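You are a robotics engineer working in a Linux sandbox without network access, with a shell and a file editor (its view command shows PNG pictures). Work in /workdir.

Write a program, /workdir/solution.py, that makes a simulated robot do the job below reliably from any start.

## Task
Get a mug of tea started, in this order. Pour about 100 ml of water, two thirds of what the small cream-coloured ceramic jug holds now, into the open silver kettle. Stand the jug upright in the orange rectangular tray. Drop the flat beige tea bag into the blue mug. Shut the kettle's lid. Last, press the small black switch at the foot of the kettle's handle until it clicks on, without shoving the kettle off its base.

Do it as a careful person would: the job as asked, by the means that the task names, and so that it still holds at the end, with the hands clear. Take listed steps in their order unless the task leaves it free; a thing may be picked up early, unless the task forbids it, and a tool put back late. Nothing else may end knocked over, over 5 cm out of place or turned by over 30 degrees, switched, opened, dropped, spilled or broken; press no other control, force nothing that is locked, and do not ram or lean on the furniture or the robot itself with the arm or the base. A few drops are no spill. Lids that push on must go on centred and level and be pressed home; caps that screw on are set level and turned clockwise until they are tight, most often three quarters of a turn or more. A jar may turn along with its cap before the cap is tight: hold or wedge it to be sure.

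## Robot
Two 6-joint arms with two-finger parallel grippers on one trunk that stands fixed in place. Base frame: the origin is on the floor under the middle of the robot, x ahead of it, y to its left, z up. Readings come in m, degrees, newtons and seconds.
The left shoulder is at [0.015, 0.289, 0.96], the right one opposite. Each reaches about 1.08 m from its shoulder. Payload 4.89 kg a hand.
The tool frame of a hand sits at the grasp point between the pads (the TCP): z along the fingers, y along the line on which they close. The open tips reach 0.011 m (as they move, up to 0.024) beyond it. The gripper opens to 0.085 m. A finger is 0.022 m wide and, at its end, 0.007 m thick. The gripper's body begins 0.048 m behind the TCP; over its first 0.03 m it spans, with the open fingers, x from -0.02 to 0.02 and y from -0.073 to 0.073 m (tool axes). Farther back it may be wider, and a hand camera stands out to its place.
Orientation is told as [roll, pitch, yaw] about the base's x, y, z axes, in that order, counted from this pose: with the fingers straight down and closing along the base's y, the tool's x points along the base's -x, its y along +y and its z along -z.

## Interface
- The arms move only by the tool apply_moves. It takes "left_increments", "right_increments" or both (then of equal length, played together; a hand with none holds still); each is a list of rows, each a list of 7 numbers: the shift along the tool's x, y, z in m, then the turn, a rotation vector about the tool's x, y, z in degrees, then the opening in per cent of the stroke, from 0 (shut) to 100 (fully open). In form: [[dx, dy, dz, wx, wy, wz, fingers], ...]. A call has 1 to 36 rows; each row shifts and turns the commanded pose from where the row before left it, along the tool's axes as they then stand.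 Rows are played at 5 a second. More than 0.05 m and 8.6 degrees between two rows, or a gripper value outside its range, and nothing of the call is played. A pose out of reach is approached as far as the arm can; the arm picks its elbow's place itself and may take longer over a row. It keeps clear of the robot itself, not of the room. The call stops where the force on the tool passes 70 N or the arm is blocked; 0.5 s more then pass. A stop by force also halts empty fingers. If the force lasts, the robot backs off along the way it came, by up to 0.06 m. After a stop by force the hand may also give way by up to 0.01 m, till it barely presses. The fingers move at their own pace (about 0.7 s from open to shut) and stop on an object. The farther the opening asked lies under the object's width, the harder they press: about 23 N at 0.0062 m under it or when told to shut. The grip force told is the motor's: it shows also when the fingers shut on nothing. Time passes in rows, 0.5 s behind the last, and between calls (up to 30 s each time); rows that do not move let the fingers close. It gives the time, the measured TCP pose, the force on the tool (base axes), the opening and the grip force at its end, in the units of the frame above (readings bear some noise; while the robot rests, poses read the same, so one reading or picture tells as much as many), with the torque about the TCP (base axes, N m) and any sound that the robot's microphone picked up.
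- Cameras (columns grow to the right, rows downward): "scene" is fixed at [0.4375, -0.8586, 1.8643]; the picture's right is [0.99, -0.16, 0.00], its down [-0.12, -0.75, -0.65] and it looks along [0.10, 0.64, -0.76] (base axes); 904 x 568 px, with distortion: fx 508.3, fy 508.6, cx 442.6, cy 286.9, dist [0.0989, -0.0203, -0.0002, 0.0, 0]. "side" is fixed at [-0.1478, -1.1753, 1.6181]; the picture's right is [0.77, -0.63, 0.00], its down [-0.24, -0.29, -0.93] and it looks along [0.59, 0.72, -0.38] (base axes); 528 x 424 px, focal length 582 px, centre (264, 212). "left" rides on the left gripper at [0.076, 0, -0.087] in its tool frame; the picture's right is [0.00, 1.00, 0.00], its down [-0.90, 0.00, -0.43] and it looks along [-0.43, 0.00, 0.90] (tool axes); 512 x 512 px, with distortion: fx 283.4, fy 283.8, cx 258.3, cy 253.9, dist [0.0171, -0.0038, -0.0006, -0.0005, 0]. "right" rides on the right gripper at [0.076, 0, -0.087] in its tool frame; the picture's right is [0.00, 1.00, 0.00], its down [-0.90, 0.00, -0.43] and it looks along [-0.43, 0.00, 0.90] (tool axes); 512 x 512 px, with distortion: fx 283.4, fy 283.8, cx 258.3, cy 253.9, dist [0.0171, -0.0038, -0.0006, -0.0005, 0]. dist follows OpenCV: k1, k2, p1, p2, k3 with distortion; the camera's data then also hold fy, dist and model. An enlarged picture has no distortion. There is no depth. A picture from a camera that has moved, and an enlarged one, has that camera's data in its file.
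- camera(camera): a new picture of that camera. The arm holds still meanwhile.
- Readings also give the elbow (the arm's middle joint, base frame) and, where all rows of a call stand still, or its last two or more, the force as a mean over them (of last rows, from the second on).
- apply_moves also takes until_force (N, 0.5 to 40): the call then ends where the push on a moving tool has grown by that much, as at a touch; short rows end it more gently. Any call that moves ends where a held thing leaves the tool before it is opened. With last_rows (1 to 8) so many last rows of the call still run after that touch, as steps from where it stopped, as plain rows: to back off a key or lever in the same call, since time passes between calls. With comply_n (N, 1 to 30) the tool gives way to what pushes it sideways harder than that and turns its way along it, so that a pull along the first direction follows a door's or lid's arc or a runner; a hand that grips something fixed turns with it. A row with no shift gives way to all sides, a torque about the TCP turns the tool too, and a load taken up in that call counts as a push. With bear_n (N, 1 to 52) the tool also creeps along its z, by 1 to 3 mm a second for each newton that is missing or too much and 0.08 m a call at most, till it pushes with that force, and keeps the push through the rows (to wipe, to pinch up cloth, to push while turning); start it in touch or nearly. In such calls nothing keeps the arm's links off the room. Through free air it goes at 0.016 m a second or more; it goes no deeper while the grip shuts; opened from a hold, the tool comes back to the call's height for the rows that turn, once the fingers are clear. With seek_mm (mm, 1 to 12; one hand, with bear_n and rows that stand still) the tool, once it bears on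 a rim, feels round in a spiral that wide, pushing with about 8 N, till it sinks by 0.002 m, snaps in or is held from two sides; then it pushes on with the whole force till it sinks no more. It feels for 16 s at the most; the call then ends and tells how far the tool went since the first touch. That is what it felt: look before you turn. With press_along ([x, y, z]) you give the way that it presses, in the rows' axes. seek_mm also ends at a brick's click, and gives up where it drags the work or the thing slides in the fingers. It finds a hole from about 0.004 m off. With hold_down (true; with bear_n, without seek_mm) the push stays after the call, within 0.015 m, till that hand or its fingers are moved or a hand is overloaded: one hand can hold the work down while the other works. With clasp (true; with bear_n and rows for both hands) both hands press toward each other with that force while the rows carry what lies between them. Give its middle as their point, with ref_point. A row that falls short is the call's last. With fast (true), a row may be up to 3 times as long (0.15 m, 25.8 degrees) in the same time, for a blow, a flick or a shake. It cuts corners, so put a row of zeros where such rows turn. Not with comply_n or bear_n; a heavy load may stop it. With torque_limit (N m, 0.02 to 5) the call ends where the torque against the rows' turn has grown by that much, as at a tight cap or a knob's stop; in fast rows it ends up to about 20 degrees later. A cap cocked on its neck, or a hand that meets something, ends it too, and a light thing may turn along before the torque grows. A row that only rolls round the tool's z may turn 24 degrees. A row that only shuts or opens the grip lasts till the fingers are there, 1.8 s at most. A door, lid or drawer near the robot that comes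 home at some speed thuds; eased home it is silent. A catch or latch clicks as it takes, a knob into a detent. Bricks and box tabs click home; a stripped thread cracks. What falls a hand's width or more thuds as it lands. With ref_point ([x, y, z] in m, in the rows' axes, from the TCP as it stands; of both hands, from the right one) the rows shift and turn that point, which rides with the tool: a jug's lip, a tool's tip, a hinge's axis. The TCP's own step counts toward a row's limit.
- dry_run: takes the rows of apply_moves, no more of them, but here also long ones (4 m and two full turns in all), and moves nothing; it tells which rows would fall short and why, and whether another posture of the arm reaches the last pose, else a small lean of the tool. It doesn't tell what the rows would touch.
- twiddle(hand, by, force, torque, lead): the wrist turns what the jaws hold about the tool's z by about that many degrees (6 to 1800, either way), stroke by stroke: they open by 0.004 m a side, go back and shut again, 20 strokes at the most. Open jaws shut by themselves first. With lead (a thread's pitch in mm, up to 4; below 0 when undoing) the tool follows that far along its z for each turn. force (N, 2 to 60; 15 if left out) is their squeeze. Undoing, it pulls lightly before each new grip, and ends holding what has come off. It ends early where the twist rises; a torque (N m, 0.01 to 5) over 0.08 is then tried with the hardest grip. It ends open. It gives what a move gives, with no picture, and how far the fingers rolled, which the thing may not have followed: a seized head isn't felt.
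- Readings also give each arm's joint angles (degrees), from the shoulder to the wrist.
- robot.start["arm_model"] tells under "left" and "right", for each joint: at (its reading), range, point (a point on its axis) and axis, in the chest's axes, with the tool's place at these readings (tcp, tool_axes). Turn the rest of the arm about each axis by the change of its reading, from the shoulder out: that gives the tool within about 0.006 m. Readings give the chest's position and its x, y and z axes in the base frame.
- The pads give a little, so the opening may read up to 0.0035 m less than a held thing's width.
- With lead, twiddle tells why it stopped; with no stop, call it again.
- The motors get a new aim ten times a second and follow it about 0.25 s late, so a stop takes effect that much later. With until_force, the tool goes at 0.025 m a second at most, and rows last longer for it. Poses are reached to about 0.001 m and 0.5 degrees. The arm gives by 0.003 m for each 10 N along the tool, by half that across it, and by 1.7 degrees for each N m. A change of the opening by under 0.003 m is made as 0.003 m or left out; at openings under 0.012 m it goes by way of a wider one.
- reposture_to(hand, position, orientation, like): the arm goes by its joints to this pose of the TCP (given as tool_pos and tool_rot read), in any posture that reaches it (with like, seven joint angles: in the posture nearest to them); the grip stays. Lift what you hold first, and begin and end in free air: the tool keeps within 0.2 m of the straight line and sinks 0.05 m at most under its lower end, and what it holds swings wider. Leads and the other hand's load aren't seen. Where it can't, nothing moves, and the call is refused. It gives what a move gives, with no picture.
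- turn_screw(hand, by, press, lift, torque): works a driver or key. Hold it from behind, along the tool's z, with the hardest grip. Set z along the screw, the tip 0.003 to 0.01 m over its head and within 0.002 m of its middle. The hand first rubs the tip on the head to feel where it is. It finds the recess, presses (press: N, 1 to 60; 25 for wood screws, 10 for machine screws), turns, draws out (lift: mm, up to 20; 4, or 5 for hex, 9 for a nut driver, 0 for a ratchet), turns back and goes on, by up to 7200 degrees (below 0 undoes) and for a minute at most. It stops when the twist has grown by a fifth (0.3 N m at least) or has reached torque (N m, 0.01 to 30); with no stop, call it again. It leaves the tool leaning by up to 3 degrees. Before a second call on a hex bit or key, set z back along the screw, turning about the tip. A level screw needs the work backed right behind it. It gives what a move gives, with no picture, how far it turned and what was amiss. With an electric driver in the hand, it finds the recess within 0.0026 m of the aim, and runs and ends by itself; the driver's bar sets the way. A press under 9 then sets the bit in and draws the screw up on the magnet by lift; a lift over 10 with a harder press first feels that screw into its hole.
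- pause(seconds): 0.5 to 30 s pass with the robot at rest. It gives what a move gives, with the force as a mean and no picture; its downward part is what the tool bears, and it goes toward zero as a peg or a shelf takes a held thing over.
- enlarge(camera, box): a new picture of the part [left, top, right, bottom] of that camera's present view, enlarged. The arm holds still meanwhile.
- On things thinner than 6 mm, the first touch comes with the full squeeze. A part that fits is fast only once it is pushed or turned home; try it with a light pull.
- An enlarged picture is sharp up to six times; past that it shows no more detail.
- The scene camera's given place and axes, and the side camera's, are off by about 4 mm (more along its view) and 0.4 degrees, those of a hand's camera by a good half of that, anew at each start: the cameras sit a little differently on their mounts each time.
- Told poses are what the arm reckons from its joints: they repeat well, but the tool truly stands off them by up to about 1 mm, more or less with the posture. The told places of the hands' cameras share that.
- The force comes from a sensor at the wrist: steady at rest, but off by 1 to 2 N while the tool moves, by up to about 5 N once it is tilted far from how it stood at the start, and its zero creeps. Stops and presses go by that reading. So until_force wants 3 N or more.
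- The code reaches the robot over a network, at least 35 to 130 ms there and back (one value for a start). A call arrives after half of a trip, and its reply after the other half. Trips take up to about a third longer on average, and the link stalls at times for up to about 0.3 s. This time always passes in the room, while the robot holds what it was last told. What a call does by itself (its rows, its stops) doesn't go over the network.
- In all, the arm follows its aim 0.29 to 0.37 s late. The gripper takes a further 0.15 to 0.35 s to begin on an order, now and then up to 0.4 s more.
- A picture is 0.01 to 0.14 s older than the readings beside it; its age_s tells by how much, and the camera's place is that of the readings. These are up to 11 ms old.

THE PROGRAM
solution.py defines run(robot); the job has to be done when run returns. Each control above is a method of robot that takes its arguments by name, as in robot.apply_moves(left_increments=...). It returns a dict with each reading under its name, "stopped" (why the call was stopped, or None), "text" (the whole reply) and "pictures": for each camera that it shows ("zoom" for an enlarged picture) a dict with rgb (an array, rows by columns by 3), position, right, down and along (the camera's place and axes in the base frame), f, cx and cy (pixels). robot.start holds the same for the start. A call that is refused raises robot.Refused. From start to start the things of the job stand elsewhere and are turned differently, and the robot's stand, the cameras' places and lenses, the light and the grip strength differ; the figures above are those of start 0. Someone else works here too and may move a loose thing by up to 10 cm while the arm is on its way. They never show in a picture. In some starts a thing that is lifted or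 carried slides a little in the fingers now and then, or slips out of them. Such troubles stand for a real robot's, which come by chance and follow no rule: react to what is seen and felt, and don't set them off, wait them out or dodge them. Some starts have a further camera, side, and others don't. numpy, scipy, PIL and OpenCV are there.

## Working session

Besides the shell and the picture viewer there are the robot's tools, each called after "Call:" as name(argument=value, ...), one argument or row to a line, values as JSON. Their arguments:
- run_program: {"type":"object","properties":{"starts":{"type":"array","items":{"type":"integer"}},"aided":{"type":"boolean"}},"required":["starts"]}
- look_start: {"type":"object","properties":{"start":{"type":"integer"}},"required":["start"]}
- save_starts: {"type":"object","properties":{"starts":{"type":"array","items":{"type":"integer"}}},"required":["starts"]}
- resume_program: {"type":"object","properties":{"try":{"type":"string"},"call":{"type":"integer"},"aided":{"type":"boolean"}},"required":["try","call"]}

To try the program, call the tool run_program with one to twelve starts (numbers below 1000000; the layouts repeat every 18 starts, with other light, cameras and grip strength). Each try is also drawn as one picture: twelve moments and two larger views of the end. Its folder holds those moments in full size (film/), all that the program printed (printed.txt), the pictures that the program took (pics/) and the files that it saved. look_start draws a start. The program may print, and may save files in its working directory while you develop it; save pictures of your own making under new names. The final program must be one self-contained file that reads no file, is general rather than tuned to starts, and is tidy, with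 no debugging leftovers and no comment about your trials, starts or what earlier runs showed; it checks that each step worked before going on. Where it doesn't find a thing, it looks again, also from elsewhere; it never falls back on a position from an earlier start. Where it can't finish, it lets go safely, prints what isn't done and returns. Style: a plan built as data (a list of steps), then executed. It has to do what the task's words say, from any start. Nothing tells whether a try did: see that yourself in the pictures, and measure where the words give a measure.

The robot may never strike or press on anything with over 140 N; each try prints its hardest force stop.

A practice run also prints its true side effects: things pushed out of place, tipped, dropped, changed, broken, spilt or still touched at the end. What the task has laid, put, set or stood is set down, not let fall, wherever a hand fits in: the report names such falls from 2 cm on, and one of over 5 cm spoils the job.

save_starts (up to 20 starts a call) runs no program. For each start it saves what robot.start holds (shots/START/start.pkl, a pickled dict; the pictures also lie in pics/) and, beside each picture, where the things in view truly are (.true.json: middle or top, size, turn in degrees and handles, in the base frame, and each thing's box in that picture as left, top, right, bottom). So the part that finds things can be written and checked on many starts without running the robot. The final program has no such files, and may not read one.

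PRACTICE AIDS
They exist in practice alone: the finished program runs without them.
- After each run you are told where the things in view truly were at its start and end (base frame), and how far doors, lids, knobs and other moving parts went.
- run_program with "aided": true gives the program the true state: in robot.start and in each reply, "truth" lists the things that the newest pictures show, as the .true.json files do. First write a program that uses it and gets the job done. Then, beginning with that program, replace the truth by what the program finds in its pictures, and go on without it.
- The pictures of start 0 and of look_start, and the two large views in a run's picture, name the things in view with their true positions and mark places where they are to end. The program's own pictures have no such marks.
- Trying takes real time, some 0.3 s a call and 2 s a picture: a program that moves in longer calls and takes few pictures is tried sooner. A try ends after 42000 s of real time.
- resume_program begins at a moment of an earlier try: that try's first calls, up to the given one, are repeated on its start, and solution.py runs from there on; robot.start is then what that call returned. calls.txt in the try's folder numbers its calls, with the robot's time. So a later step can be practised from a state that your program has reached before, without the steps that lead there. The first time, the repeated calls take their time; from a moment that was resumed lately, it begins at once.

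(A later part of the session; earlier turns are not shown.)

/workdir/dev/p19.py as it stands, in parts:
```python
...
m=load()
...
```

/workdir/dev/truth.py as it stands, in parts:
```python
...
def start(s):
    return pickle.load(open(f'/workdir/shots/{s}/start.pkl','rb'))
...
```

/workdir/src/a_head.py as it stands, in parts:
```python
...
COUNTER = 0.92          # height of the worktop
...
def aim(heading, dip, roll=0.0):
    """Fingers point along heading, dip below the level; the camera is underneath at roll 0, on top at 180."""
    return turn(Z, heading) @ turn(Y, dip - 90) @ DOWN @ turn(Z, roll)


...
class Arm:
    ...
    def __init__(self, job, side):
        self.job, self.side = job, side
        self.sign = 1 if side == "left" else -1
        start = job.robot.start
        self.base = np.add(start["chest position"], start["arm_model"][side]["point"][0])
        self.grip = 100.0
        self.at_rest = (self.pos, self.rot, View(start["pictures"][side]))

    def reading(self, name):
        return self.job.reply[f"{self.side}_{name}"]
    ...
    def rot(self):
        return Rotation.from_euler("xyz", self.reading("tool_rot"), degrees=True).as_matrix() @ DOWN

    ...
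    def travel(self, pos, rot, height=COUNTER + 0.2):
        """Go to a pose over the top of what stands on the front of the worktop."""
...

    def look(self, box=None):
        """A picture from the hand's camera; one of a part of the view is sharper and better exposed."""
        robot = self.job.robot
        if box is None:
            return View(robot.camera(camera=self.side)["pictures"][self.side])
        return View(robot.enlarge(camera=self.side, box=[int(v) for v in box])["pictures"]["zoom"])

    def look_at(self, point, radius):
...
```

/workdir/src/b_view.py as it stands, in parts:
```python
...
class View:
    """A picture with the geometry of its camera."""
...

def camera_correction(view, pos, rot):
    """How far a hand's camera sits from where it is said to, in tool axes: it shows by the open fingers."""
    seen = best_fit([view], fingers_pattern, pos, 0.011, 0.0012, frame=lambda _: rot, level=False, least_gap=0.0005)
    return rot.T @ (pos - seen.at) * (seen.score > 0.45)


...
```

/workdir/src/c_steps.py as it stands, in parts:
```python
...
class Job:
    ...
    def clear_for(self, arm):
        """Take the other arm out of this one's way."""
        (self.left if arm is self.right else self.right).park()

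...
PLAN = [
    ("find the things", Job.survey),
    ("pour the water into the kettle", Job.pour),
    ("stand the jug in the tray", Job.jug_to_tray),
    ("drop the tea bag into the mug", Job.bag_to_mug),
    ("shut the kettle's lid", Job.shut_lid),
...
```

```bash
cd /workdir; cat src/c_steps.py
```

```text
# ---------------------------------------------------------------- water in the jug

JUG_LEVELS = np.arange(JUG_INSIDE[0, 0], JUG_HEIGHT, 0.0005) + 0.00025
JUG_RADII = np.interp(JUG_LEVELS, *JUG_INSIDE.T)


def volume_at(level):
    return float(np.interp(level, JUG_LEVELS, np.cumsum(np.pi * JUG_RADII ** 2) * 500))


def volume_kept(tilt):
    """What the jug can hold when it is tipped by tilt."""
    sin, cos = np.sin(np.radians(tilt)), np.cos(np.radians(tilt))
    weir = (JUG_LEVELS * cos - JUG_RADII * sin)[JUG_LEVELS > JUG_NECK].max()
    cut = np.clip((JUG_LEVELS * cos - weir) / (sin * JUG_RADII), -1, 1)
    return float((JUG_RADII ** 2 * (np.arccos(cut) - cut * np.sqrt(1 - cut ** 2))).sum() * 500)


def tilt_keeping(volume):
    tilts = np.arange(88.0, 20.0, -1.0)
    return float(np.interp(volume, [volume_kept(t) for t in tilts], tilts))


# ---------------------------------------------------------------- the job

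ASKED = 100.0               # to be poured, if that is two thirds of what the jug holds
POUR_DIP = 32.0             # of the left hand's fingers on the jug's neck
POUR_SIDE = 62.0            # the jug tips this far to the right of where those fingers point
POUR_FROM_HANDLE = -40.0    # heading of the pour, counted from the kettle's handle
CARRY_DIP = 50.0            # of the right hand's fingers on the jug's neck
HANDLE_ASIDE = 20.0         # the jug's handle points this far to the left of the pouring fingers
SWITCH_AIMS = [(157.5, 33.5), (155.5, 33), (153.5, 32.5), (152, 32.5), (151, 35.5)]   # (from the handle, dip)
FREE_BAND = [0, 0, 512, 300]    # the part of a hand camera's picture that the fingers leave free
STATIONS = [(0.57, -0.42), (0.57, -0.05), (0.57, 0.36),
            (0.5, -0.62), (0.62, -0.24), (0.62, 0.15), (0.5, 0.58)]    # to look over the worktop from


class Job:
    """The robot, what is known of the things, and the steps."""

    def __init__(self, robot):
        self.robot, self.reply, self.heard = robot, robot.start, set()
        self.left, self.right = Arm(self, "left"), Arm(self, "right")
        self.things = {}
        self.kettle = None
        self.holder = None          # the arm that has the jug
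        self.in_hand = None         # the held jug's foot and axes, in tool axes
        self.taken_by = 0.0         # heading of the fingers when they took the jug
        self.filled = None          # what the jug held at first

    def note(self, reply):
        self.reply = reply
        self.heard.update(str(reply.get("heard") or "").replace(",", " ").split())
        return reply

    # ---- finding the things

    def clear_for(self, arm):
        """Take the other arm out of this one's way."""
        (self.left if arm is self.right else self.right).park()

    def search(self, names, stations):
        """Look over the worktop from the stations in turn, till all the named things have been seen."""
        best = {}
        for count, (x, y) in enumerate(stations, 1):
            arm = self.left if y > 0.1 else self.right
            self.clear_for(arm)
            arm.travel(np.array([x, y, COUNTER + 0.33]), aim(0, 80))
            view = arm.look(FREE_BAND)
            for name in names:
                thing = FINDERS[name](view, np.array([x + 0.05, y, COUNTER]), 0.36)
                if thing and (name not in best or thing.score > best[name].score):
                    best[name] = thing
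            if len(best) == len(names) and count >= min(len(names), 3):
                self.things.update(best)
                return
        raise Trouble("cannot find the " + " or the ".join(name for name in names if name not in best))

    def search_again(self, name):
        was = self.things[name].at
        self.search([name], sorted(STATIONS, key=lambda station: apart((*station, 0), was)))

    def sight(self, arm, name, within):
        """Look for a thing where it was last seen; give what is found there, or None."""
        height, radius = LOOKS[name][:2]
        was = self.things[name]
        return FINDERS[name](arm.look_at(was.at + height * Z, radius + within), was.at, within)

    def inspect(self, arm, name):
        """Find a thing exactly, with the camera above it. Search for it if it has gone."""
        for _ in range(4):
            self.clear_for(arm)
            was = self.things[name]
            height, radius, dip, distance = LOOKS[name]
            rot = aim(arm.plane(was.at), dip)
            arm.travel(was.at + height * Z - rot @ (CAMERA + distance * SIGHT), rot)
            thing = self.sight(arm, name, 0.025)
            if thing:
                self.things[name] = thing
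                if apart(thing.at, was.at) < 0.012:
                    return thing
            else:
                self.search_again(name)
        raise Trouble(f"cannot get a good look at the {name}")

    def confirm(self, arm, name, within=0.01):
        """A last look from close by: give the thing's place, which must still be where it was."""
        thing = self.sight(arm, name, 0.015)
        if not thing or apart(thing.at, self.things[name].at) > within:
            raise Trouble(f"the {name} is no longer where it was")
        return thing.at

    def locate_kettle(self, arm, headings):
        """Find the kettle from the front, then exactly from these headings."""
        self.clear_for(arm)
        for y in (0.17, -0.05, 0.4):
            if self.kettle is None:
                arm.travel(np.array([0.53, y, COUNTER + 0.32]), aim(0, 40))
                self.kettle = find_kettle(arm.look([0, 0, 512, 340]), np.array([0.85, y, COUNTER]), 0.25)
        if self.kettle is None:
            raise Trouble("cannot find the kettle")
        views = []
        for heading in headings:
            arm.travel(self.kettle.at - 0.23 * az(heading) + 0.3 * Z, aim(heading, 48))
            views.append(arm.look_at(self.kettle.at + 0.14 * Z, 0.19))
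        self.kettle = fit_kettle(views, self.kettle)
        if self.kettle is None:
            raise Trouble("the kettle is not where it was")
        return views

    def survey(self):
        self.search(list(FINDERS), STATIONS)

    # ---- handling the jug

    def turn_jug(self, heading):
        """Pinch the jug's lip from above, and turn it on the spot till its handle points along heading."""
        arm, jug = self.right, self.things["jug"]
        middle, swing = arm.plane(jug.at), wrap(heading - jug.heading)
        yaw = middle - swing / 2 + wrap(jug.heading - middle + swing / 2, 180)
        yaw -= np.clip(yaw - middle + swing / 2, -15, 15) if abs(swing) > 130 else 0
        pinch = (JUG_HEIGHT - 0.004) * Z
        arm.travel(jug.at + pinch + 0.04 * Z, upright(yaw))
        at = self.confirm(arm, "jug")
        arm.go(at + pinch, upright(yaw), step=0.012)
        arm.set_grip(0)
        if not 0.058 < arm.opening < 0.07:
            raise Trouble("the fingers missed the jug's lip")
        arm.shift(0.008 * Z, 0.004)
        arm.go(at + pinch + 0.008 * Z, upright(yaw + swing), step=0.012, swing=5)
        arm.touch(-0.012 * Z, 4)
        arm.set_grip(STROKE)
        arm.shift(0.06 * Z)

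    def present_jug(self, approach, slack):
        """See that the jug's handle points away from the fingers that are to take it; give their heading."""
        for _ in range(3):
            jug = self.inspect(self.right, "jug")
            heading = approach(jug)
            if abs(wrap(jug.heading - heading - HANDLE_ASIDE / 2)) < slack:
                return heading
            self.turn_jug(heading + HANDLE_ASIDE)
        raise Trouble("the jug's handle is in the way")

    def pouring_approach(self, jug):
        """The heading by which the left hand, whose wrist hangs low, keeps clear of the mug."""
        def room(heading):
            rot, points = aim(heading, POUR_DIP), []
            for back in (0.0, 0.035, 0.07):
                tcp = jug.at + JUG_NECK * Z - back * rot[:, 2]
                wrist, joint, across = self.left.last_joints(tcp, rot)
                corners = [tcp - 0.07 * rot[:, 2], wrist, joint + 0.55 * (joint - wrist), joint + 0.16 * across]
                points.extend(np.linspace(corners[:-1], corners[1:], 8))
            return min(distance_to(points, self.things["mug"].at, MUG_RADIUS, MUG_HEIGHT), 0.07)

        return max(self.left.plane(jug.at) - np.arange(22, 73, 10), key=room)

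    def carrying_approach(self, jug):
        middle = self.right.plane(jug.at)
        return middle - np.clip(wrap(middle - jug.heading), 22, 60)

    def take_jug(self, arm, heading, dip):
        """Take the jug by its neck, with the camera on top and looking into it, and lift it a little."""
        rot = aim(heading, dip, 180)
        to_grasp = JUG_NECK * Z - 0.005 * rot[:, 2]
        self.clear_for(arm)
        arm.travel(self.things["jug"].at + to_grasp - 0.06 * rot[:, 2], rot)
        at = self.confirm(arm, "jug")
        arm.go(at + to_grasp, rot, step=0.015)
        arm.set_grip(0)
        if not 0.054 < arm.opening < 0.066:
            raise Trouble("the fingers missed the jug's neck")
        self.holder, self.taken_by = arm, heading
        self.in_hand = (arm.rot.T @ (at - arm.pos), arm.rot.T @ turn(Z, heading))
        arm.shift(0.015 * Z, 0.005)
        self.check_hold()

    def check_hold(self):
        """See how the jug sits in the fingers now; give the picture and the jug's foot and axes."""
        arm = self.holder
        if arm.opening < 0.045:
            raise Trouble("the jug has slipped out of the fingers")
        foot, axes = arm.pos + arm.rot @ self.in_hand[0], arm.rot @ self.in_hand[1]
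        view = arm.look_at(foot + 0.095 * axes[:, 2], 0.042)
        foot, axes = fit_held_jug(view, foot, axes)
        self.in_hand = (arm.rot.T @ (foot - arm.pos), arm.rot.T @ axes)
        return view, foot, axes

    def holding(self, foot, axes):
        """The tool's pose that gives the held jug this foot and these axes."""
        rot = axes @ self.in_hand[1].T
        return foot - rot @ self.in_hand[0], rot

    def carry(self, foot, heading, step=0.02):
        self.holder.go(*self.holding(foot, turn(Z, heading)), step=step, swing=4)

    def set_jug_down(self, at, heading, floor):
        arm = self.holder
        self.carry(at + (floor + 0.03) * Z, heading, 0.012)
        self.check_hold()
        self.carry(at + (floor + 0.01) * Z, heading, 0.007)
        if not arm.touch(-0.025 * Z, 4):
            raise Trouble("the jug met no ground")
        arm.set_grip(STROKE)
        self.holder = None
        self.things["jug"] = Thing(at)
        arm.shift(-0.07 * arm.rot[:, 2], 0.015)

    # ---- pouring

    def tipped(self, tilt):
        """The tool's pose with the jug tipped by tilt, on its way from before the kettle to over its mouth."""
        heading = self.kettle.heading + POUR_FROM_HANDLE
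        axes = turn(az(heading + 90), tilt) @ turn(Z, heading + POUR_SIDE)
        short = np.interp(tilt, [35, 50, 62], [0.04, 0.017, 0.012])
        above = np.interp(tilt, [0, 20, 35, 50, 62, 84], [0.1, 0.115, 0.095, 0.076, 0.064, 0.05])
        before = np.interp(tilt, [0, 20, 35], [0.14, 0.07, 0])
        mouth = self.kettle.at + KETTLE_RIM * Z - 0.006 * az(self.kettle.heading)
        lip = mouth + above * Z - short * az(heading) - before * X
        return self.holding(lip - axes @ (JUG_LIP * az(-POUR_SIDE) + JUG_HEIGHT * Z), axes)

    def gauge(self):
        """Hold the jug upright before the kettle, and measure the water in it."""
        for _ in range(3):
            self.left.go(*self.tipped(0), step=0.02, swing=4)
            self.note(self.robot.pause(seconds=2))
            view, foot, axes = self.check_hold()
            level = water_level(view, foot, axes)
            if level and axes[2, 2] > np.cos(np.radians(2.5)):
                return volume_at(level)
        raise Trouble("cannot see how much water is in the jug")

    def tip(self, start, end):
        """Tip the jug over the kettle from where it starts to run to the tilt end, and back."""
        self.left.follow([self.tipped(tilt) for tilt in np.linspace(4, start, 12)], step=0.018, swing=4)
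        self.left.follow([self.tipped(tilt) for tilt in np.linspace(start, end, 32)])
        self.note(self.robot.pause(seconds=3))
        self.left.follow([self.tipped(tilt) for tilt in np.linspace(end, 0, 20)], step=0.02, swing=5)

    def pour(self):
        if self.holder is None:
            self.locate_kettle(self.left, (-35, 15))
            heading = self.present_jug(self.pouring_approach, 25)
            self.take_jug(self.left, heading, POUR_DIP)
            self.left.shift(0.17 * Z, 0.02)
        water = self.gauge()
        self.filled = self.filled or water
        keep = self.filled - (ASKED + 2 / 3 * self.filled) / 2
        end = tilt_keeping(keep)
        for _ in range(3):
            print('water', water, keep, end)
            if water < keep + 8:
                return
            self.tip(min(tilt_keeping(water), end) - 6, end)
            water = self.gauge()
            end += np.clip(tilt_keeping(keep) - tilt_keeping(water), 0, 6)
        if water > keep + 15:
            raise Trouble("too much water stays in the jug")

    # ---- the other steps

    def jug_to_tray(self):
        """The left hand, which does not reach the tray, puts the jug down for the right one."""
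        arm = self.right
        if self.holder is self.left:
            self.carry(self.things["jug"].at + 0.14 * Z, self.taken_by)
            self.set_jug_down(self.things["jug"].at, self.taken_by, 0)
        if self.holder is None:
            self.inspect(arm, "tray")
            heading = self.present_jug(self.carrying_approach, 35)
            self.take_jug(arm, heading, CARRY_DIP)
            arm.shift(0.055 * Z, 0.02)
        for _ in range(4):
            tray = self.things["tray"]
            heading = arm.plane(tray.at) - 25
            spot = self.spot_in_tray(tray, heading + self.things["jug"].heading - self.taken_by)
            self.carry(spot + 0.08 * Z, heading)
            seen = find_tray(arm.look(), tray.at, 0.13, hidden=self.check_hold()[1])
            if seen is None:
                self.set_jug_down(self.things["jug"].at, self.taken_by, 0)
                raise Trouble("the tray is no longer where it was")
            if apart(seen.at, tray.at) < 0.008:
                break
            self.things["tray"] = seen
        self.set_jug_down(spot, heading, TRAY_FLOOR)
        jug, tray = self.inspect(arm, "jug"), self.inspect(arm, "tray")
        if room_in_tray(tray, jug.at) < JUG_BELLY - 0.008:
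            raise Trouble("the jug does not stand in the tray")

    def spot_in_tray(self, tray, handle):
        """A place in the tray for the jug, out from under the forearm's later way to the switch."""
        forearm = self.right.forearm(*self.switch_pose(None))[0]
        spots = [tray.at + turn(Z, tray.heading) @ (x, y, 0)
                 for x in np.arange(-0.02, 0.021, 0.005) for y in np.arange(-0.05, 0.051, 0.005)]

        def merit(spot):
            room = min(room_in_tray(tray, spot) - JUG_BELLY, room_in_tray(tray, spot + JUG_HANDLE * az(handle)) + 0.004)
            under = distance_to(forearm, spot, JUG_LIP, JUG_HEIGHT + TRAY_FLOOR)
            return 10 * min(room, 0.009) + min(under, 0.06) + 0.1 * room - 0.01 * apart(spot, tray.at)

        return max(spots, key=merit)

    def bag_to_mug(self):
        """Pinch the soft tea bag up by its long edges, and let it go inside the mug's mouth."""
        arm = self.left
        self.inspect(arm, "mug")
        bag = self.inspect(arm, "tea bag")
        middle = arm.plane(bag.at)
        rot = upright(middle + wrap(bag.heading - middle, 180))
        arm.set_grip(0.062)
        arm.go(bag.at + 0.055 * Z, rot)
        arm.go(self.confirm(arm, "tea bag") + 0.027 * Z, rot, step=0.01)
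        if not arm.touch(-0.016 * Z, 4):
            raise Trouble("the fingers met no worktop")
        for rise, width in ((0.0035, 0.04), (0.0025, 0)):      # the fingertips come forward as they shut
            arm.shift(rise * Z, 0.003)
            arm.set_grip(width)
        arm.shift(0.04 * Z, 0.01)
        for _ in range(4):
            mug = self.things["mug"]
            rot = upright(arm.plane(mug.at))
            arm.travel(mug.at + (MUG_HEIGHT + 0.06) * Z, rot)
            if arm.opening < 0.003:
                raise Trouble("the tea bag is not in the fingers")
            seen = find_mug(arm.look(), mug.at, 0.03)
            if seen and apart(seen.at, mug.at) < 0.01:
                break
            self.search_again("mug")
        arm.go(seen.at + (MUG_HEIGHT + 0.004) * Z, rot, step=0.012)
        arm.set_grip(0.035)
        arm.shift(0.06 * Z)
        mug = self.inspect(arm, "mug")
        if not bag_in_mug(arm.look_at(mug.at + MUG_HEIGHT * Z, MUG_RADIUS), mug.at):
            raise Trouble("the tea bag is not in the mug")

    def shut_lid(self):
        """Push the lid over by its knob, then press the knob down till the catch takes."""
        arm = self.right
        self.locate_kettle(arm, (10, 45))
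        rot = aim(self.kettle.heading + 123, 30)
        front = -0.16 * az(self.kettle.heading + 110)
        arc = [(lid_knob(self.kettle, angle, clear) - (SHUT_TIP - 0.005) * rot[:, 2], rot)
               for angle, clear in ((LID_OPEN, 0.035), *((angle, 0.011) for angle in (LID_OPEN, 72, 62, 52, 42, 30)))]
        arm.set_grip(0)
        arm.go(arc[0][0] + front, rot)
        arm.go(*arc[0])
        arm.follow(arc[1:], step=0.004)
        arm.go(lid_knob(self.kettle, 2, 0.012) - lowest_corner(rot), rot, step=0.012)
        clicked = arm.press(0.026, 48)
        arm.shift(0.035 * Z)
        arm.shift(front)
        gap = lid_gap(arm.look_at(self.kettle.at + (KETTLE_RIM + 0.04) * Z, 0.09), self.kettle)
        if not clicked:
            raise Trouble("the lid did not click")

    def paddle(self):
        return self.kettle.at + SWITCH_OUT * az(self.kettle.heading + SWITCH_TURN) + SWITCH_UP * Z

    def switch_pose(self, jug):
        """The pose on the pressed paddle: far round the handle, as the arm's reach and the jug under it allow."""
        for heading, dip in SWITCH_AIMS:
            rot = aim(self.kettle.heading + heading, dip, 134)
            pos = self.paddle() - 0.006 * Z - lowest_corner(rot)
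            forearm, span = self.right.forearm(pos, rot)
            if span < 0.808 and (not jug or distance_to(forearm, jug.at, JUG_LIP, JUG_HEIGHT + TRAY_FLOOR) > 0.043):
                break
        return pos, rot

    def press_switch(self):
        """Reach round the kettle's handle from behind it, and push the paddle down."""
        arm, kettle, paddle = self.right, self.kettle, self.paddle()
        rot = self.switch_pose(self.things["jug"])[1]
        above = 0.008 * Z - lowest_corner(rot)
        back = 0.085 * (Z - az(kettle.heading + 160))
        way_in = [paddle + above + back + offset for offset in (0.06 * Z - 0.18 * X, 0.03 * Z - 0.04 * X, 0)]
        arm.set_grip(0)
        for point in way_in:
            arm.go(point, rot)
        paddle = find_paddle(arm.look_at(paddle, 0.05), paddle, kettle.heading + SWITCH_TURN)
        arm.go(paddle + above, rot, step=0.008)
        clicked = arm.press(0.024, 30)
        arm.go(paddle + above, rot, step=0.008)
        arm.go(way_in[2], rot, step=0.012)
        arm.look_at(paddle, 0.05)
        for point in way_in[1::-1]:
            arm.go(point, rot)
        if not clicked:
            raise Trouble("the switch did not click")

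    def clear_hands(self):
        for arm in (self.right, self.left):
            arm.park()

    def recover(self):
        """After a trouble: free the hands that do not hold the jug."""
        if self.holder and self.holder.opening < 0.045:
            self.holder = None
        for arm in (self.right, self.left):
            if arm is not self.holder:
                arm.set_grip(STROKE)
                if arm.pos[2] < COUNTER + 0.15:
                    arm.shift(-0.06 * arm.rot[:, 2], 0.015)


PLAN = [
    ("find the things", Job.survey),
    ("pour the water into the kettle", Job.pour),
    ("stand the jug in the tray", Job.jug_to_tray),
    ("drop the tea bag into the mug", Job.bag_to_mug),
    ("shut the kettle's lid", Job.shut_lid),
    ("press the kettle's switch", Job.press_switch),
    ("take the hands away", Job.clear_hands),
]


def run(robot):
    job = Job(robot)
    for name, step in PLAN:
        for _ in range(4):
            try:
                step(job)
                break
            except Trouble as trouble:
                print(f"Trouble while trying to {name}: {trouble}", job.reply['t'])
                job.recover()
        else:
            return
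```

```bash
cd /workdir; cat src/z_aid.py; echo -----; cat src/z_fake.py; echo -----; cat src/z_res0.py; echo -----; cat src/z_res.py
```

```text
# ================================================================ development aid
import pickle, sys
np.set_printoptions(precision=4, suppress=True)
TRUTH = {}; LOG = {'n': 0}
def absorb(reply):
    for t in reply.get('truth') or []:
        old = TRUTH.get(t['name'])
        if old and t['name'] in ('milk jug', 'parts tray', 'mug', 'tea bag', 'kettle') and apart(old['centre'], np.array(t['centre'])) > 0.012 and not (t['name'] == 'milk jug' and LOG['job'].holder) and old['centre'][2] < 1.04 and t['centre'][2] < 1.04:
            print('   moved', t['name'], old['centre'], old.get('yaw'), '->', t['centre'], t.get('yaw'), 't', LOG['job'].reply['t'], 'L', LOG['job'].left.pos.round(2), 'R', LOG['job'].right.pos.round(2))
        TRUTH[t['name']] = t
def true_thing(name):
    t = TRUTH[name]; c = np.r_[t['centre'][:2], COUNTER]
    if name == 'milk jug': return Thing(c - 0.0125 * az(t['yaw'] + 90.), t['yaw'] + 90.)
    if name == 'kettle': return Thing(c - 0.0295 * az(t['yaw']), t['yaw'])
    if name == 'mug': return Thing(c - 0.0195 * az(t['yaw']), t['yaw'])
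    if name == 'tea bag':
        q = np.array(t['corners']); d = max((q[0] - q[1], q[1] - q[2]), key=np.linalg.norm)
        return Thing(c, heading_of(d))
    return Thing(c, t['yaw'])
class Spy:
    def __init__(s, robot):
        s.r = robot; s.start = dict(robot.start); s.Refused = robot.Refused
        s.start.setdefault('arm_model', {'left': {'point': [[0.06, 0.42, 0]]}, 'right': {'point': [[0.06, -0.42, 0]]}})
    def __getattr__(s, k):
        f = getattr(s.r, k)
        def g(**kw):
            r = f(**kw); absorb(r)
            if k in ('camera', 'enlarge'):
                fs = []
                for i in range(1, 6): fs.append(sys._getframe(i).f_code.co_name)
                tag = [fr for fr in fs if fr not in ('g', '<genexpr>', 'look', 'look_at', 'sight', '<lambda>', '<listcomp>')][0]
                if 'sight' in fs: tag += '-' + sys._getframe(fs.index('sight') + 1).f_locals['name'].split()[-1]
                p = r['pictures']['zoom' if k == 'enlarge' else kw['camera']]
                pickle.dump({'pic': p, 'cam': kw['camera'], 'truth': dict(TRUTH), 'seen': [t['name'] for t in r.get('truth') or []], 'held': LOG['job'].holder and LOG['job'].in_hand,
                             'state': {a: b for a, b in LOG['job'].reply.items() if a not in ('pictures', 'truth', 'arm_model')}}, open('%03d_%s_%s%s.pkl' % (LOG['n'], tag, kw['camera'][0], 'z' if k == 'enlarge' else ''), 'wb'))
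                LOG['n'] += 1
            elif r.get('stopped') and 'as much as was asked' not in r['stopped']: print('   stop:', r['stopped'])
            if r.get('heard'): print('   heard', r['heard'], r['t'], r['right_wrist_force'], r['right_tool_pos'])
            return r
        return g
_init = Job.__init__
def init(self, robot):
    LOG['job'] = self; _init(self, Spy(robot)); absorb(robot.start)
Job.__init__ = init
-----
LOOKS = {"jug": (JUG_HEIGHT, 0.05, 84, 0.17), "tray": (TRAY_HEIGHT, 0.12, 66, 0.3), "mug": (MUG_HEIGHT, 0.05, 84, 0.17), "tea bag": (BAG_HEIGHT, 0.05, 84, 0.19)}
def faker(true_name, h):
    def f(view, near, within, hidden=None):
        if true_name not in TRUTH: return None
        t = true_thing(true_name); uv = view.project(t.at + h * Z); size = np.array(view.rgb.shape[1::-1])
        t.score = 1 / (1 + apart(t.at, near))
        return t if apart(t.at, near) < within and (uv > 0).all() and (uv < size).all() else None
    return f
find_jug, find_tray, find_mug, find_bag, find_kettle = faker('milk jug', 0.1), faker('parts tray', 0.04), faker('mug', 0.09), faker('tea bag', 0), faker('kettle', 0.1)
FINDERS = {"jug": find_jug, "tray": find_tray, "mug": find_mug, "tea bag": find_bag}
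fit_kettle = lambda views, guess: true_thing('kettle')
def fit_held_jug(view, foot, axes):
    t = TRUTH['milk jug']; arm = LOG['job'].holder
    if t['tilt'] > 2 or abs(t['foot_top_z'][0] - foot[2]) > 0.003: print('   held', arm.side, 'open', arm.opening, 'tilt', t['tilt'], 'foot', t['foot_top_z'][0], 'model', round(foot[2], 4), 't', LOG['job'].reply['t'])
    return foot, axes
LEV = [0.057, 0.022]
water_level = lambda view, foot, axes: LEV.pop(0) if LEV else 0.022
def bag_in_mug(view, at): return apart(TRUTH['tea bag']['centre'], at) < 0.03 and TRUTH['tea bag']['centre'][2] < 0.99
lid_gap = lambda view, kettle: 0
find_paddle = lambda view, paddle, heading: paddle
-----
_arm=Arm.__init__
def arm_init(self,job,side):
    st=job.robot.start
    if side not in st['pictures']: st['pictures']=dict(st['pictures'],**job.robot.r.camera(camera=side)['pictures'])
    _arm(self,job,side)
Arm.__init__=arm_init
def cam_pose(eye,target):
    a=(target-eye)/np.linalg.norm(target-eye); r=-np.cross(a,Z); r/=np.linalg.norm(r); d=np.cross(a,r)
    C=np.array([[0,1,0],[-0.903,0,-0.4295],[-0.4295,0,0.903]]).T
    R=np.array([r,d,a]).T@C.T
    return eye-R@CAMERA,R
-----
def watch(job):
    a=job.left; a.grip=100*0.062/STROKE; home=a.pos.copy()
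    def see(tag):
        a.look([156,200,356,400]); print(tag,a.pos,a.opening,a.reading('gripper_force'),TRUTH['tea bag']['centre'])
    for w in (0.026,0.02,0.015):
        for rise, width in ((0.0035, 0.04), (0.002, w)):
            a.shift(rise * Z, 0.003); a.set_grip(width)
        a.shift(0.04*Z,0.01); see('held %g'%w)
        a.follow([(a.pos+d,a.rot) for d in(0.05*Y+0.03*Z,-0.03*Y,0*Y)],step=0.04); see('moved')
        a.shift(-0.036*Z,0.01); a.set_grip(0.062); a.shift(0.03*Z); see('let go')
        b=true_thing('tea bag'); a.go(b.at+0.027*Z,a.rot,step=0.01); a.touch(-0.016*Z,4)
PLAN[:]=[('watch',watch)]
```

```bash
cd /workdir/dev; cat ds.py; echo ----; cat off.py; echo ----; cat p20.py | head -30; echo ----; cat p21.py; echo ----; cat p22.py; echo; echo ----; cat p23.py; echo ---; cat p15.py; cat ../src/build.sh; cat mont.py
```

```text
import sys,glob,pickle,time; sys.path.insert(0,'/workdir/dev')
import numpy as np,cv2
from off import load,true_thing,NAMES
from mont import mont
np.set_printoptions(precision=4,suppress=True,linewidth=200)
def pics(pat,runs='01[02]*'):
    for f in sorted(glob.glob(f'/workdir/runs/{runs}/[0-9]*_{pat}.pkl')):
        d=pickle.load(open(f,'rb')); d['f']=f.split('/runs/')[1].replace('_start','/').replace('.pkl',''); yield d
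def draw(view,pts,col=(255,0,0),im=None,r=1):
    im=np.ascontiguousarray(view.rgb.copy()) if im is None else im
    for u,v in view.project(np.reshape(pts,(-1,3))): cv2.circle(im,(int(u*8),int(v*8)),r*8,col,-1,cv2.LINE_AA,3)
    return im
def stats(name,E):
    E=np.array(E); print(name,len(E),'\n mean',E.mean(0),'\n std ',E.std(0),'\n min ',E.min(0),'\n max ',E.max(0))
----
"""offline Job with true places"""
import sys,types; sys.path.insert(0,'/workdir/dev')
import numpy as np
from truth import truth,start
def load(*tails):
    src=''.join(open('/workdir/src/'+f).read() for f in('a_head.py','b_view.py','c_steps.py')+tails)
    m=types.ModuleType('sol'); sys.modules['sol']=m; exec(compile(src,'sol','exec'),m.__dict__); return m
def true_thing(m,t):
    name=t['name']; c=np.r_[t['centre'][:2],m.COUNTER]; az=m.az
    if name == 'milk jug': return m.Thing(c - 0.0125 * az(t['yaw'] + 90.), t['yaw'] + 90.)
    if name == 'kettle': return m.Thing(c - 0.0295 * az(t['yaw']), t['yaw'])
    if name == 'mug': return m.Thing(c - 0.0195 * az(t['yaw']), t['yaw'])
    if name == 'tea bag':
        q = np.array(t['corners']); d = max((q[0] - q[1], q[1] - q[2]), key=np.linalg.norm)
        return m.Thing(c, m.heading_of(d))
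    return m.Thing(c, t['yaw'])
NAMES={'jug':'milk jug','tray':'parts tray','mug':'mug','tea bag':'tea bag','kettle':'kettle'}
def job(m,s):
    r=types.SimpleNamespace(start=start(s)); j=m.Job(r); T=truth(s)
    for k,n in NAMES.items():
        if k=='kettle': j.kettle=true_thing(m,T[n])
        else: j.things[k]=true_thing(m,T[n])
    return j
----
from p19 import *
import os
def tool(s,c): return np.array(s[c+'_tool_pos']),Rotation.from_euler('xyz',s[c+'_tool_rot'],degrees=True).as_matrix()@m.DOWN
COR={}
def corr(d):
    k=(d['f'][:7],d['cam'])
    if k not in COR:
        v=m.View(run_start('/workdir/runs/'+k[0].replace('/','_start'),k[1])); rot=v.axes.T@C.T
        COR[k]=m.camera_correction(v,v.eye-rot@m.CAMERA,rot)
    return tool(d['state'],d['cam'])[1]@COR[k]
if __name__=='__main__':
  E=[]
  for s in range(18):
    st=start(s)
    for c in('left','right'): pos,rot=tool(st,c); E.append((m.View(st['pictures'][c]).eye-pos)@rot*1000)
  stats('told mount',E)
  cfg={'jug':(m.jug_pattern,.002,(0.,),0,0),'mug':(m.mug_pattern,.003,(0.,),0,0),'tray':(m.tray_pattern,.006,np.arange(0,180,6.),4,180),'tea bag':(m.bag_pattern,.004,np.arange(0,180,15.),10,180)}
  def show(tag,E): E=np.array(E); print(tag.ljust(22),len(E),'mean',E.mean(0).round(2),'std',E.std(0).round(2),'min score',E[:,-1].min().round(2))
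  for name in cfg:
   pat,gap,hs,sw,per=cfg[name]
   for tag in ('inspect-%s_*','confirm-%s_r*','confirm-%s_l*'):
    for use in(0,1):
      E=[]
      for d in pics(tag%name.split()[-1]):
        if '218/03' in d['f'] or '218/04' in d['f']: continue
        T=d['truth'][NAMES[name]]; t=true_thing(m,T); v=m.View(d['pic'],use*corr(d)); near=t.at+(.004,.003,0)
        if name=='jug': near[2]=T['foot_top_z'][0]
        b=m.best_fit([v],pat,near,.015,gap,hs,sw); e=(b.at-t.at)*1000; h=m.heading_of(t.at-v.eye)
        E.append([e@m.az(h),e@m.az(h+90),m.wrap(b.heading-t.heading,per) if per else 0,b.score])
      if E: show(tag%name,E)
----
from p20 import *
M={}
for d in pics('inspect-*'):
    pos,rot=tool(d['state'],d['cam']); M.setdefault((d['f'][:7],d['cam']),[]).append((np.array(d['pic']['position'])-pos)@rot*1000)
print('within run',np.mean([np.std(v,0) for v in M.values()],0),'between',np.std([np.mean(v,0) for v in M.values()],0))
cfg={'jug':(m.jug_pattern,.003,(0.,),0,.1),'mug':(m.mug_pattern,.004,(0.,),0,.09),'tray':(m.tray_pattern,.008,np.arange(0,180,7.5),4,.04),'tea bag':(m.bag_pattern,.005,np.arange(0,180,18.),9,0)}
for name,(pat,gap,hs,sw,h) in list(cfg.items())[3:]:
    P=[];N=[];t0=time.time();n=0
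    for d in pics('search_*','012*'):
        if d['f'][8:11]>'002': continue
        v=m.View(d['pic'],corr(d)); v.rgb=v.rgb[:300]; pos,_=tool(d['state'],d['cam']); n+=1
        t=true_thing(m,d['truth'][NAMES[name]]); b=m.best_fit([v.plain()],pat,np.r_[pos[0]+.05,pos[1],.92],.3,gap,hs,sw)
        uv=v.project(t.at+h*m.Z); inview=m.apart(t.at,pos+.05*m.X)<.3 and 30<uv[0]<480 and 20<uv[1]<280
        if m.apart(b.at,t.at)<.02: P.append((round(b.score,2),round(m.apart(b.at,t.at)*1000)))
        else:
            N.append((round(float(b.score),2),d['f'][4:11],(b.at[:2]).round(2).tolist()))
            if inview: print('MISS',name,d['f'],uv.round(),N[-1])
    print(name,'%.1fs'%((time.time()-t0)/n),'pos',[(float('%.2f'%a),b) for a,b in sorted(P)],'\n  neg',sorted(N)[::-1][:6])
----
from p20 import *
for tag,runs in(('inspect-bag_*','01[02]*'),('confirm-bag_*','01[02]*'),('see_*','014*')):
    S=[]
    for d in pics(tag,runs):
        t=true_thing(m,d['truth']['tea bag']); b=m.best_fit([m.View(d['pic']).plain()],m.bag_pattern,t.at+(.005,.003,0),.025,.004,np.arange(0,180,15.),8); S.append('%.2f'%b.score)
    print(tag,' '.join(S))

----
from p20 import *
from chan import chans
ims=[];g=[]
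for d in pics('search_*','012*'):
    for k,p in (('221/002',(.47,.53)),('224/000',(.51,-.66)),('231/000',(.65,-.66)),('227/002',(.59,.5))):
        if k in d['f']:
            v=m.View(d['pic']); v.rgb=v.rgb[:300]; q=v.plain(); ims.append(draw(v,np.r_[p,.92]+m.circle(.03,0))); g.append(chans(q.rgb)[0])
mont(ims+g,'/workdir/view/a.png',4,480)
---
from p12 import *
F={k:(f,a) for k,f,a,s in pickle.load(open('p12.pkl','rb'))}; G={}
for d in pics('check_hold_*'): G.setdefault(d['f'][:7],[]).append(d)
hs=np.arange(.008,.07,.0005); rs=np.arange(.022,.035,.00025)
for k,ds in G.items():
    row=[]
    for d in ds[1:3]+ds[4:5]:
        v=m.View(d['pic']); f,a=F[d['f']]; sp=45 if d['cam']=='left' else 180
        S=np.array([v.agreement([m.round_edge(-m.WARM/.2,r,0,.0008,0,sp)],f+hs[:,None]*a[:,2],np.eye(3) if 0 else a,.0003) for r in rs])
        i,j=np.unravel_index(S.argmax(),S.shape)
        fix=[hs[S[np.abs(rs-r).argmin()].argmax()] for r in ((.026,.027,.028) if not row else (.030,.031,.032))]
        row.append('r %.1f h %.1f (%.2f) %s'%(rs[i]*1000,hs[j]*1000,S[i,j],(np.array(fix)*1000).round(1)))
    st=[d['state'] for d in ds[1:3]]
    print(k,' | '.join(row),[s['left_wrist_force'][2] for s in st])
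#!/bin/bash
cd /workdir/src
cat a_head.py b_view.py c_steps.py "$@" > ../solution.py
python3 -m py_compile ../solution.py && echo built
import sys,pickle,numpy as np,cv2
from PIL import Image
def load(f):
    if f.endswith('.pkl'): return pickle.load(open(f,'rb'))['pic']['rgb']
    return np.array(Image.open(f).convert('RGB'))
def mont(ims,out,cols=3,size=512,gamma=1.0):
    rows=(len(ims)+cols-1)//cols
    hs=[]
    sc=[]
    for a in ims:
        k=size/max(a.shape[:2]); a=cv2.resize(a,None,fx=k,fy=k,interpolation=cv2.INTER_AREA if k<1 else cv2.INTER_CUBIC)
        if gamma!=1: a=(255*(a/255.)**gamma).astype(np.uint8)
        sc.append(a)
    H=max(a.shape[0] for a in sc)
    M=np.zeros((rows*H,cols*size,3),np.uint8)
    for i,a in enumerate(sc):
        M[(i//cols)*H:(i//cols)*H+a.shape[0],(i%cols)*size:(i%cols)*size+a.shape[1]]=a[:,:size]
    Image.fromarray(M).save(out)
if __name__=='__main__':
    out,cols,size,g=sys.argv[1:5]
    ims=[load(f) for f in sys.argv[5:]]; print([a.shape for a in ims])
    mont(ims,out,int(cols),int(size),float(g))
```

```bash
cd /workdir/src; python3 - <<'E'
s=open('a_head.py').read()
s=s.replace('''        self.at_rest = (self.pos, self.rot, View(start["pictures"][side]))
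''','''        self.at_rest = (self.pos, self.rot, View(start["pictures"][side]))
        self.correction = camera_correction(*self.at_rest)
''')
s=s.replace('''        robot = self.job.robot
        if box is None:
            return View(robot.camera(camera=self.side)["pictures"][self.side])
        return View(robot.enlarge(camera=self.side, box=[int(v) for v in box])["pictures"]["zoom"])
''','''        reply = self.job.robot.enlarge(camera=self.side, box=[int(v) for v in box])
        return View(reply["pictures"]["zoom"], self.rot @ self.correction)
''').replace('''    def look(self, box=None):
        """A picture from the hand's camera; one of a part of the view is sharper and better exposed."""''','''    def look(self, box):
        """An enlarged picture of this part of the hand camera's view."""''')
open('a_head.py','w').write(s)
s=open('b_view.py').read()
s=s.replace('def camera_correction(view, pos, rot):','def camera_correction(pos, rot, view):')
open('b_view.py','w').write(s)
s=open('../dev/p20.py').read()
s=s.replace('m.camera_correction(v,v.eye-rot@m.CAMERA,rot)','m.camera_correction(v.eye-rot@m.CAMERA,rot,v)')
open('../dev/p20.py','w').write(s)
s=open('z_aid.py').read()
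s=s.replace("'held': LOG","'corr': getattr(LOG['job'], kw['camera']).correction if hasattr(LOG['job'], kw['camera']) else 0, 'held': LOG")
open('z_aid.py','w').write(s)
E
cat > z_survey.py <<'E'
def search(job):
    for x, y in [(0.52, -0.42), (0.52, -0.07), (0.52, 0.36)]:
        arm = job.left if y > 0.1 else job.right
        job.clear_for(arm)
        arm.travel(np.array([x, y, COUNTER + 0.43]), aim(0, 80))
        arm.look([106, 0, 406, 300])
    print(job.left.correction * 1000, job.right.correction * 1000, job.reply['t'])
PLAN[:] = [('s', search)]
E
./build.sh z_aid.py z_survey.py
```

```text
built
```

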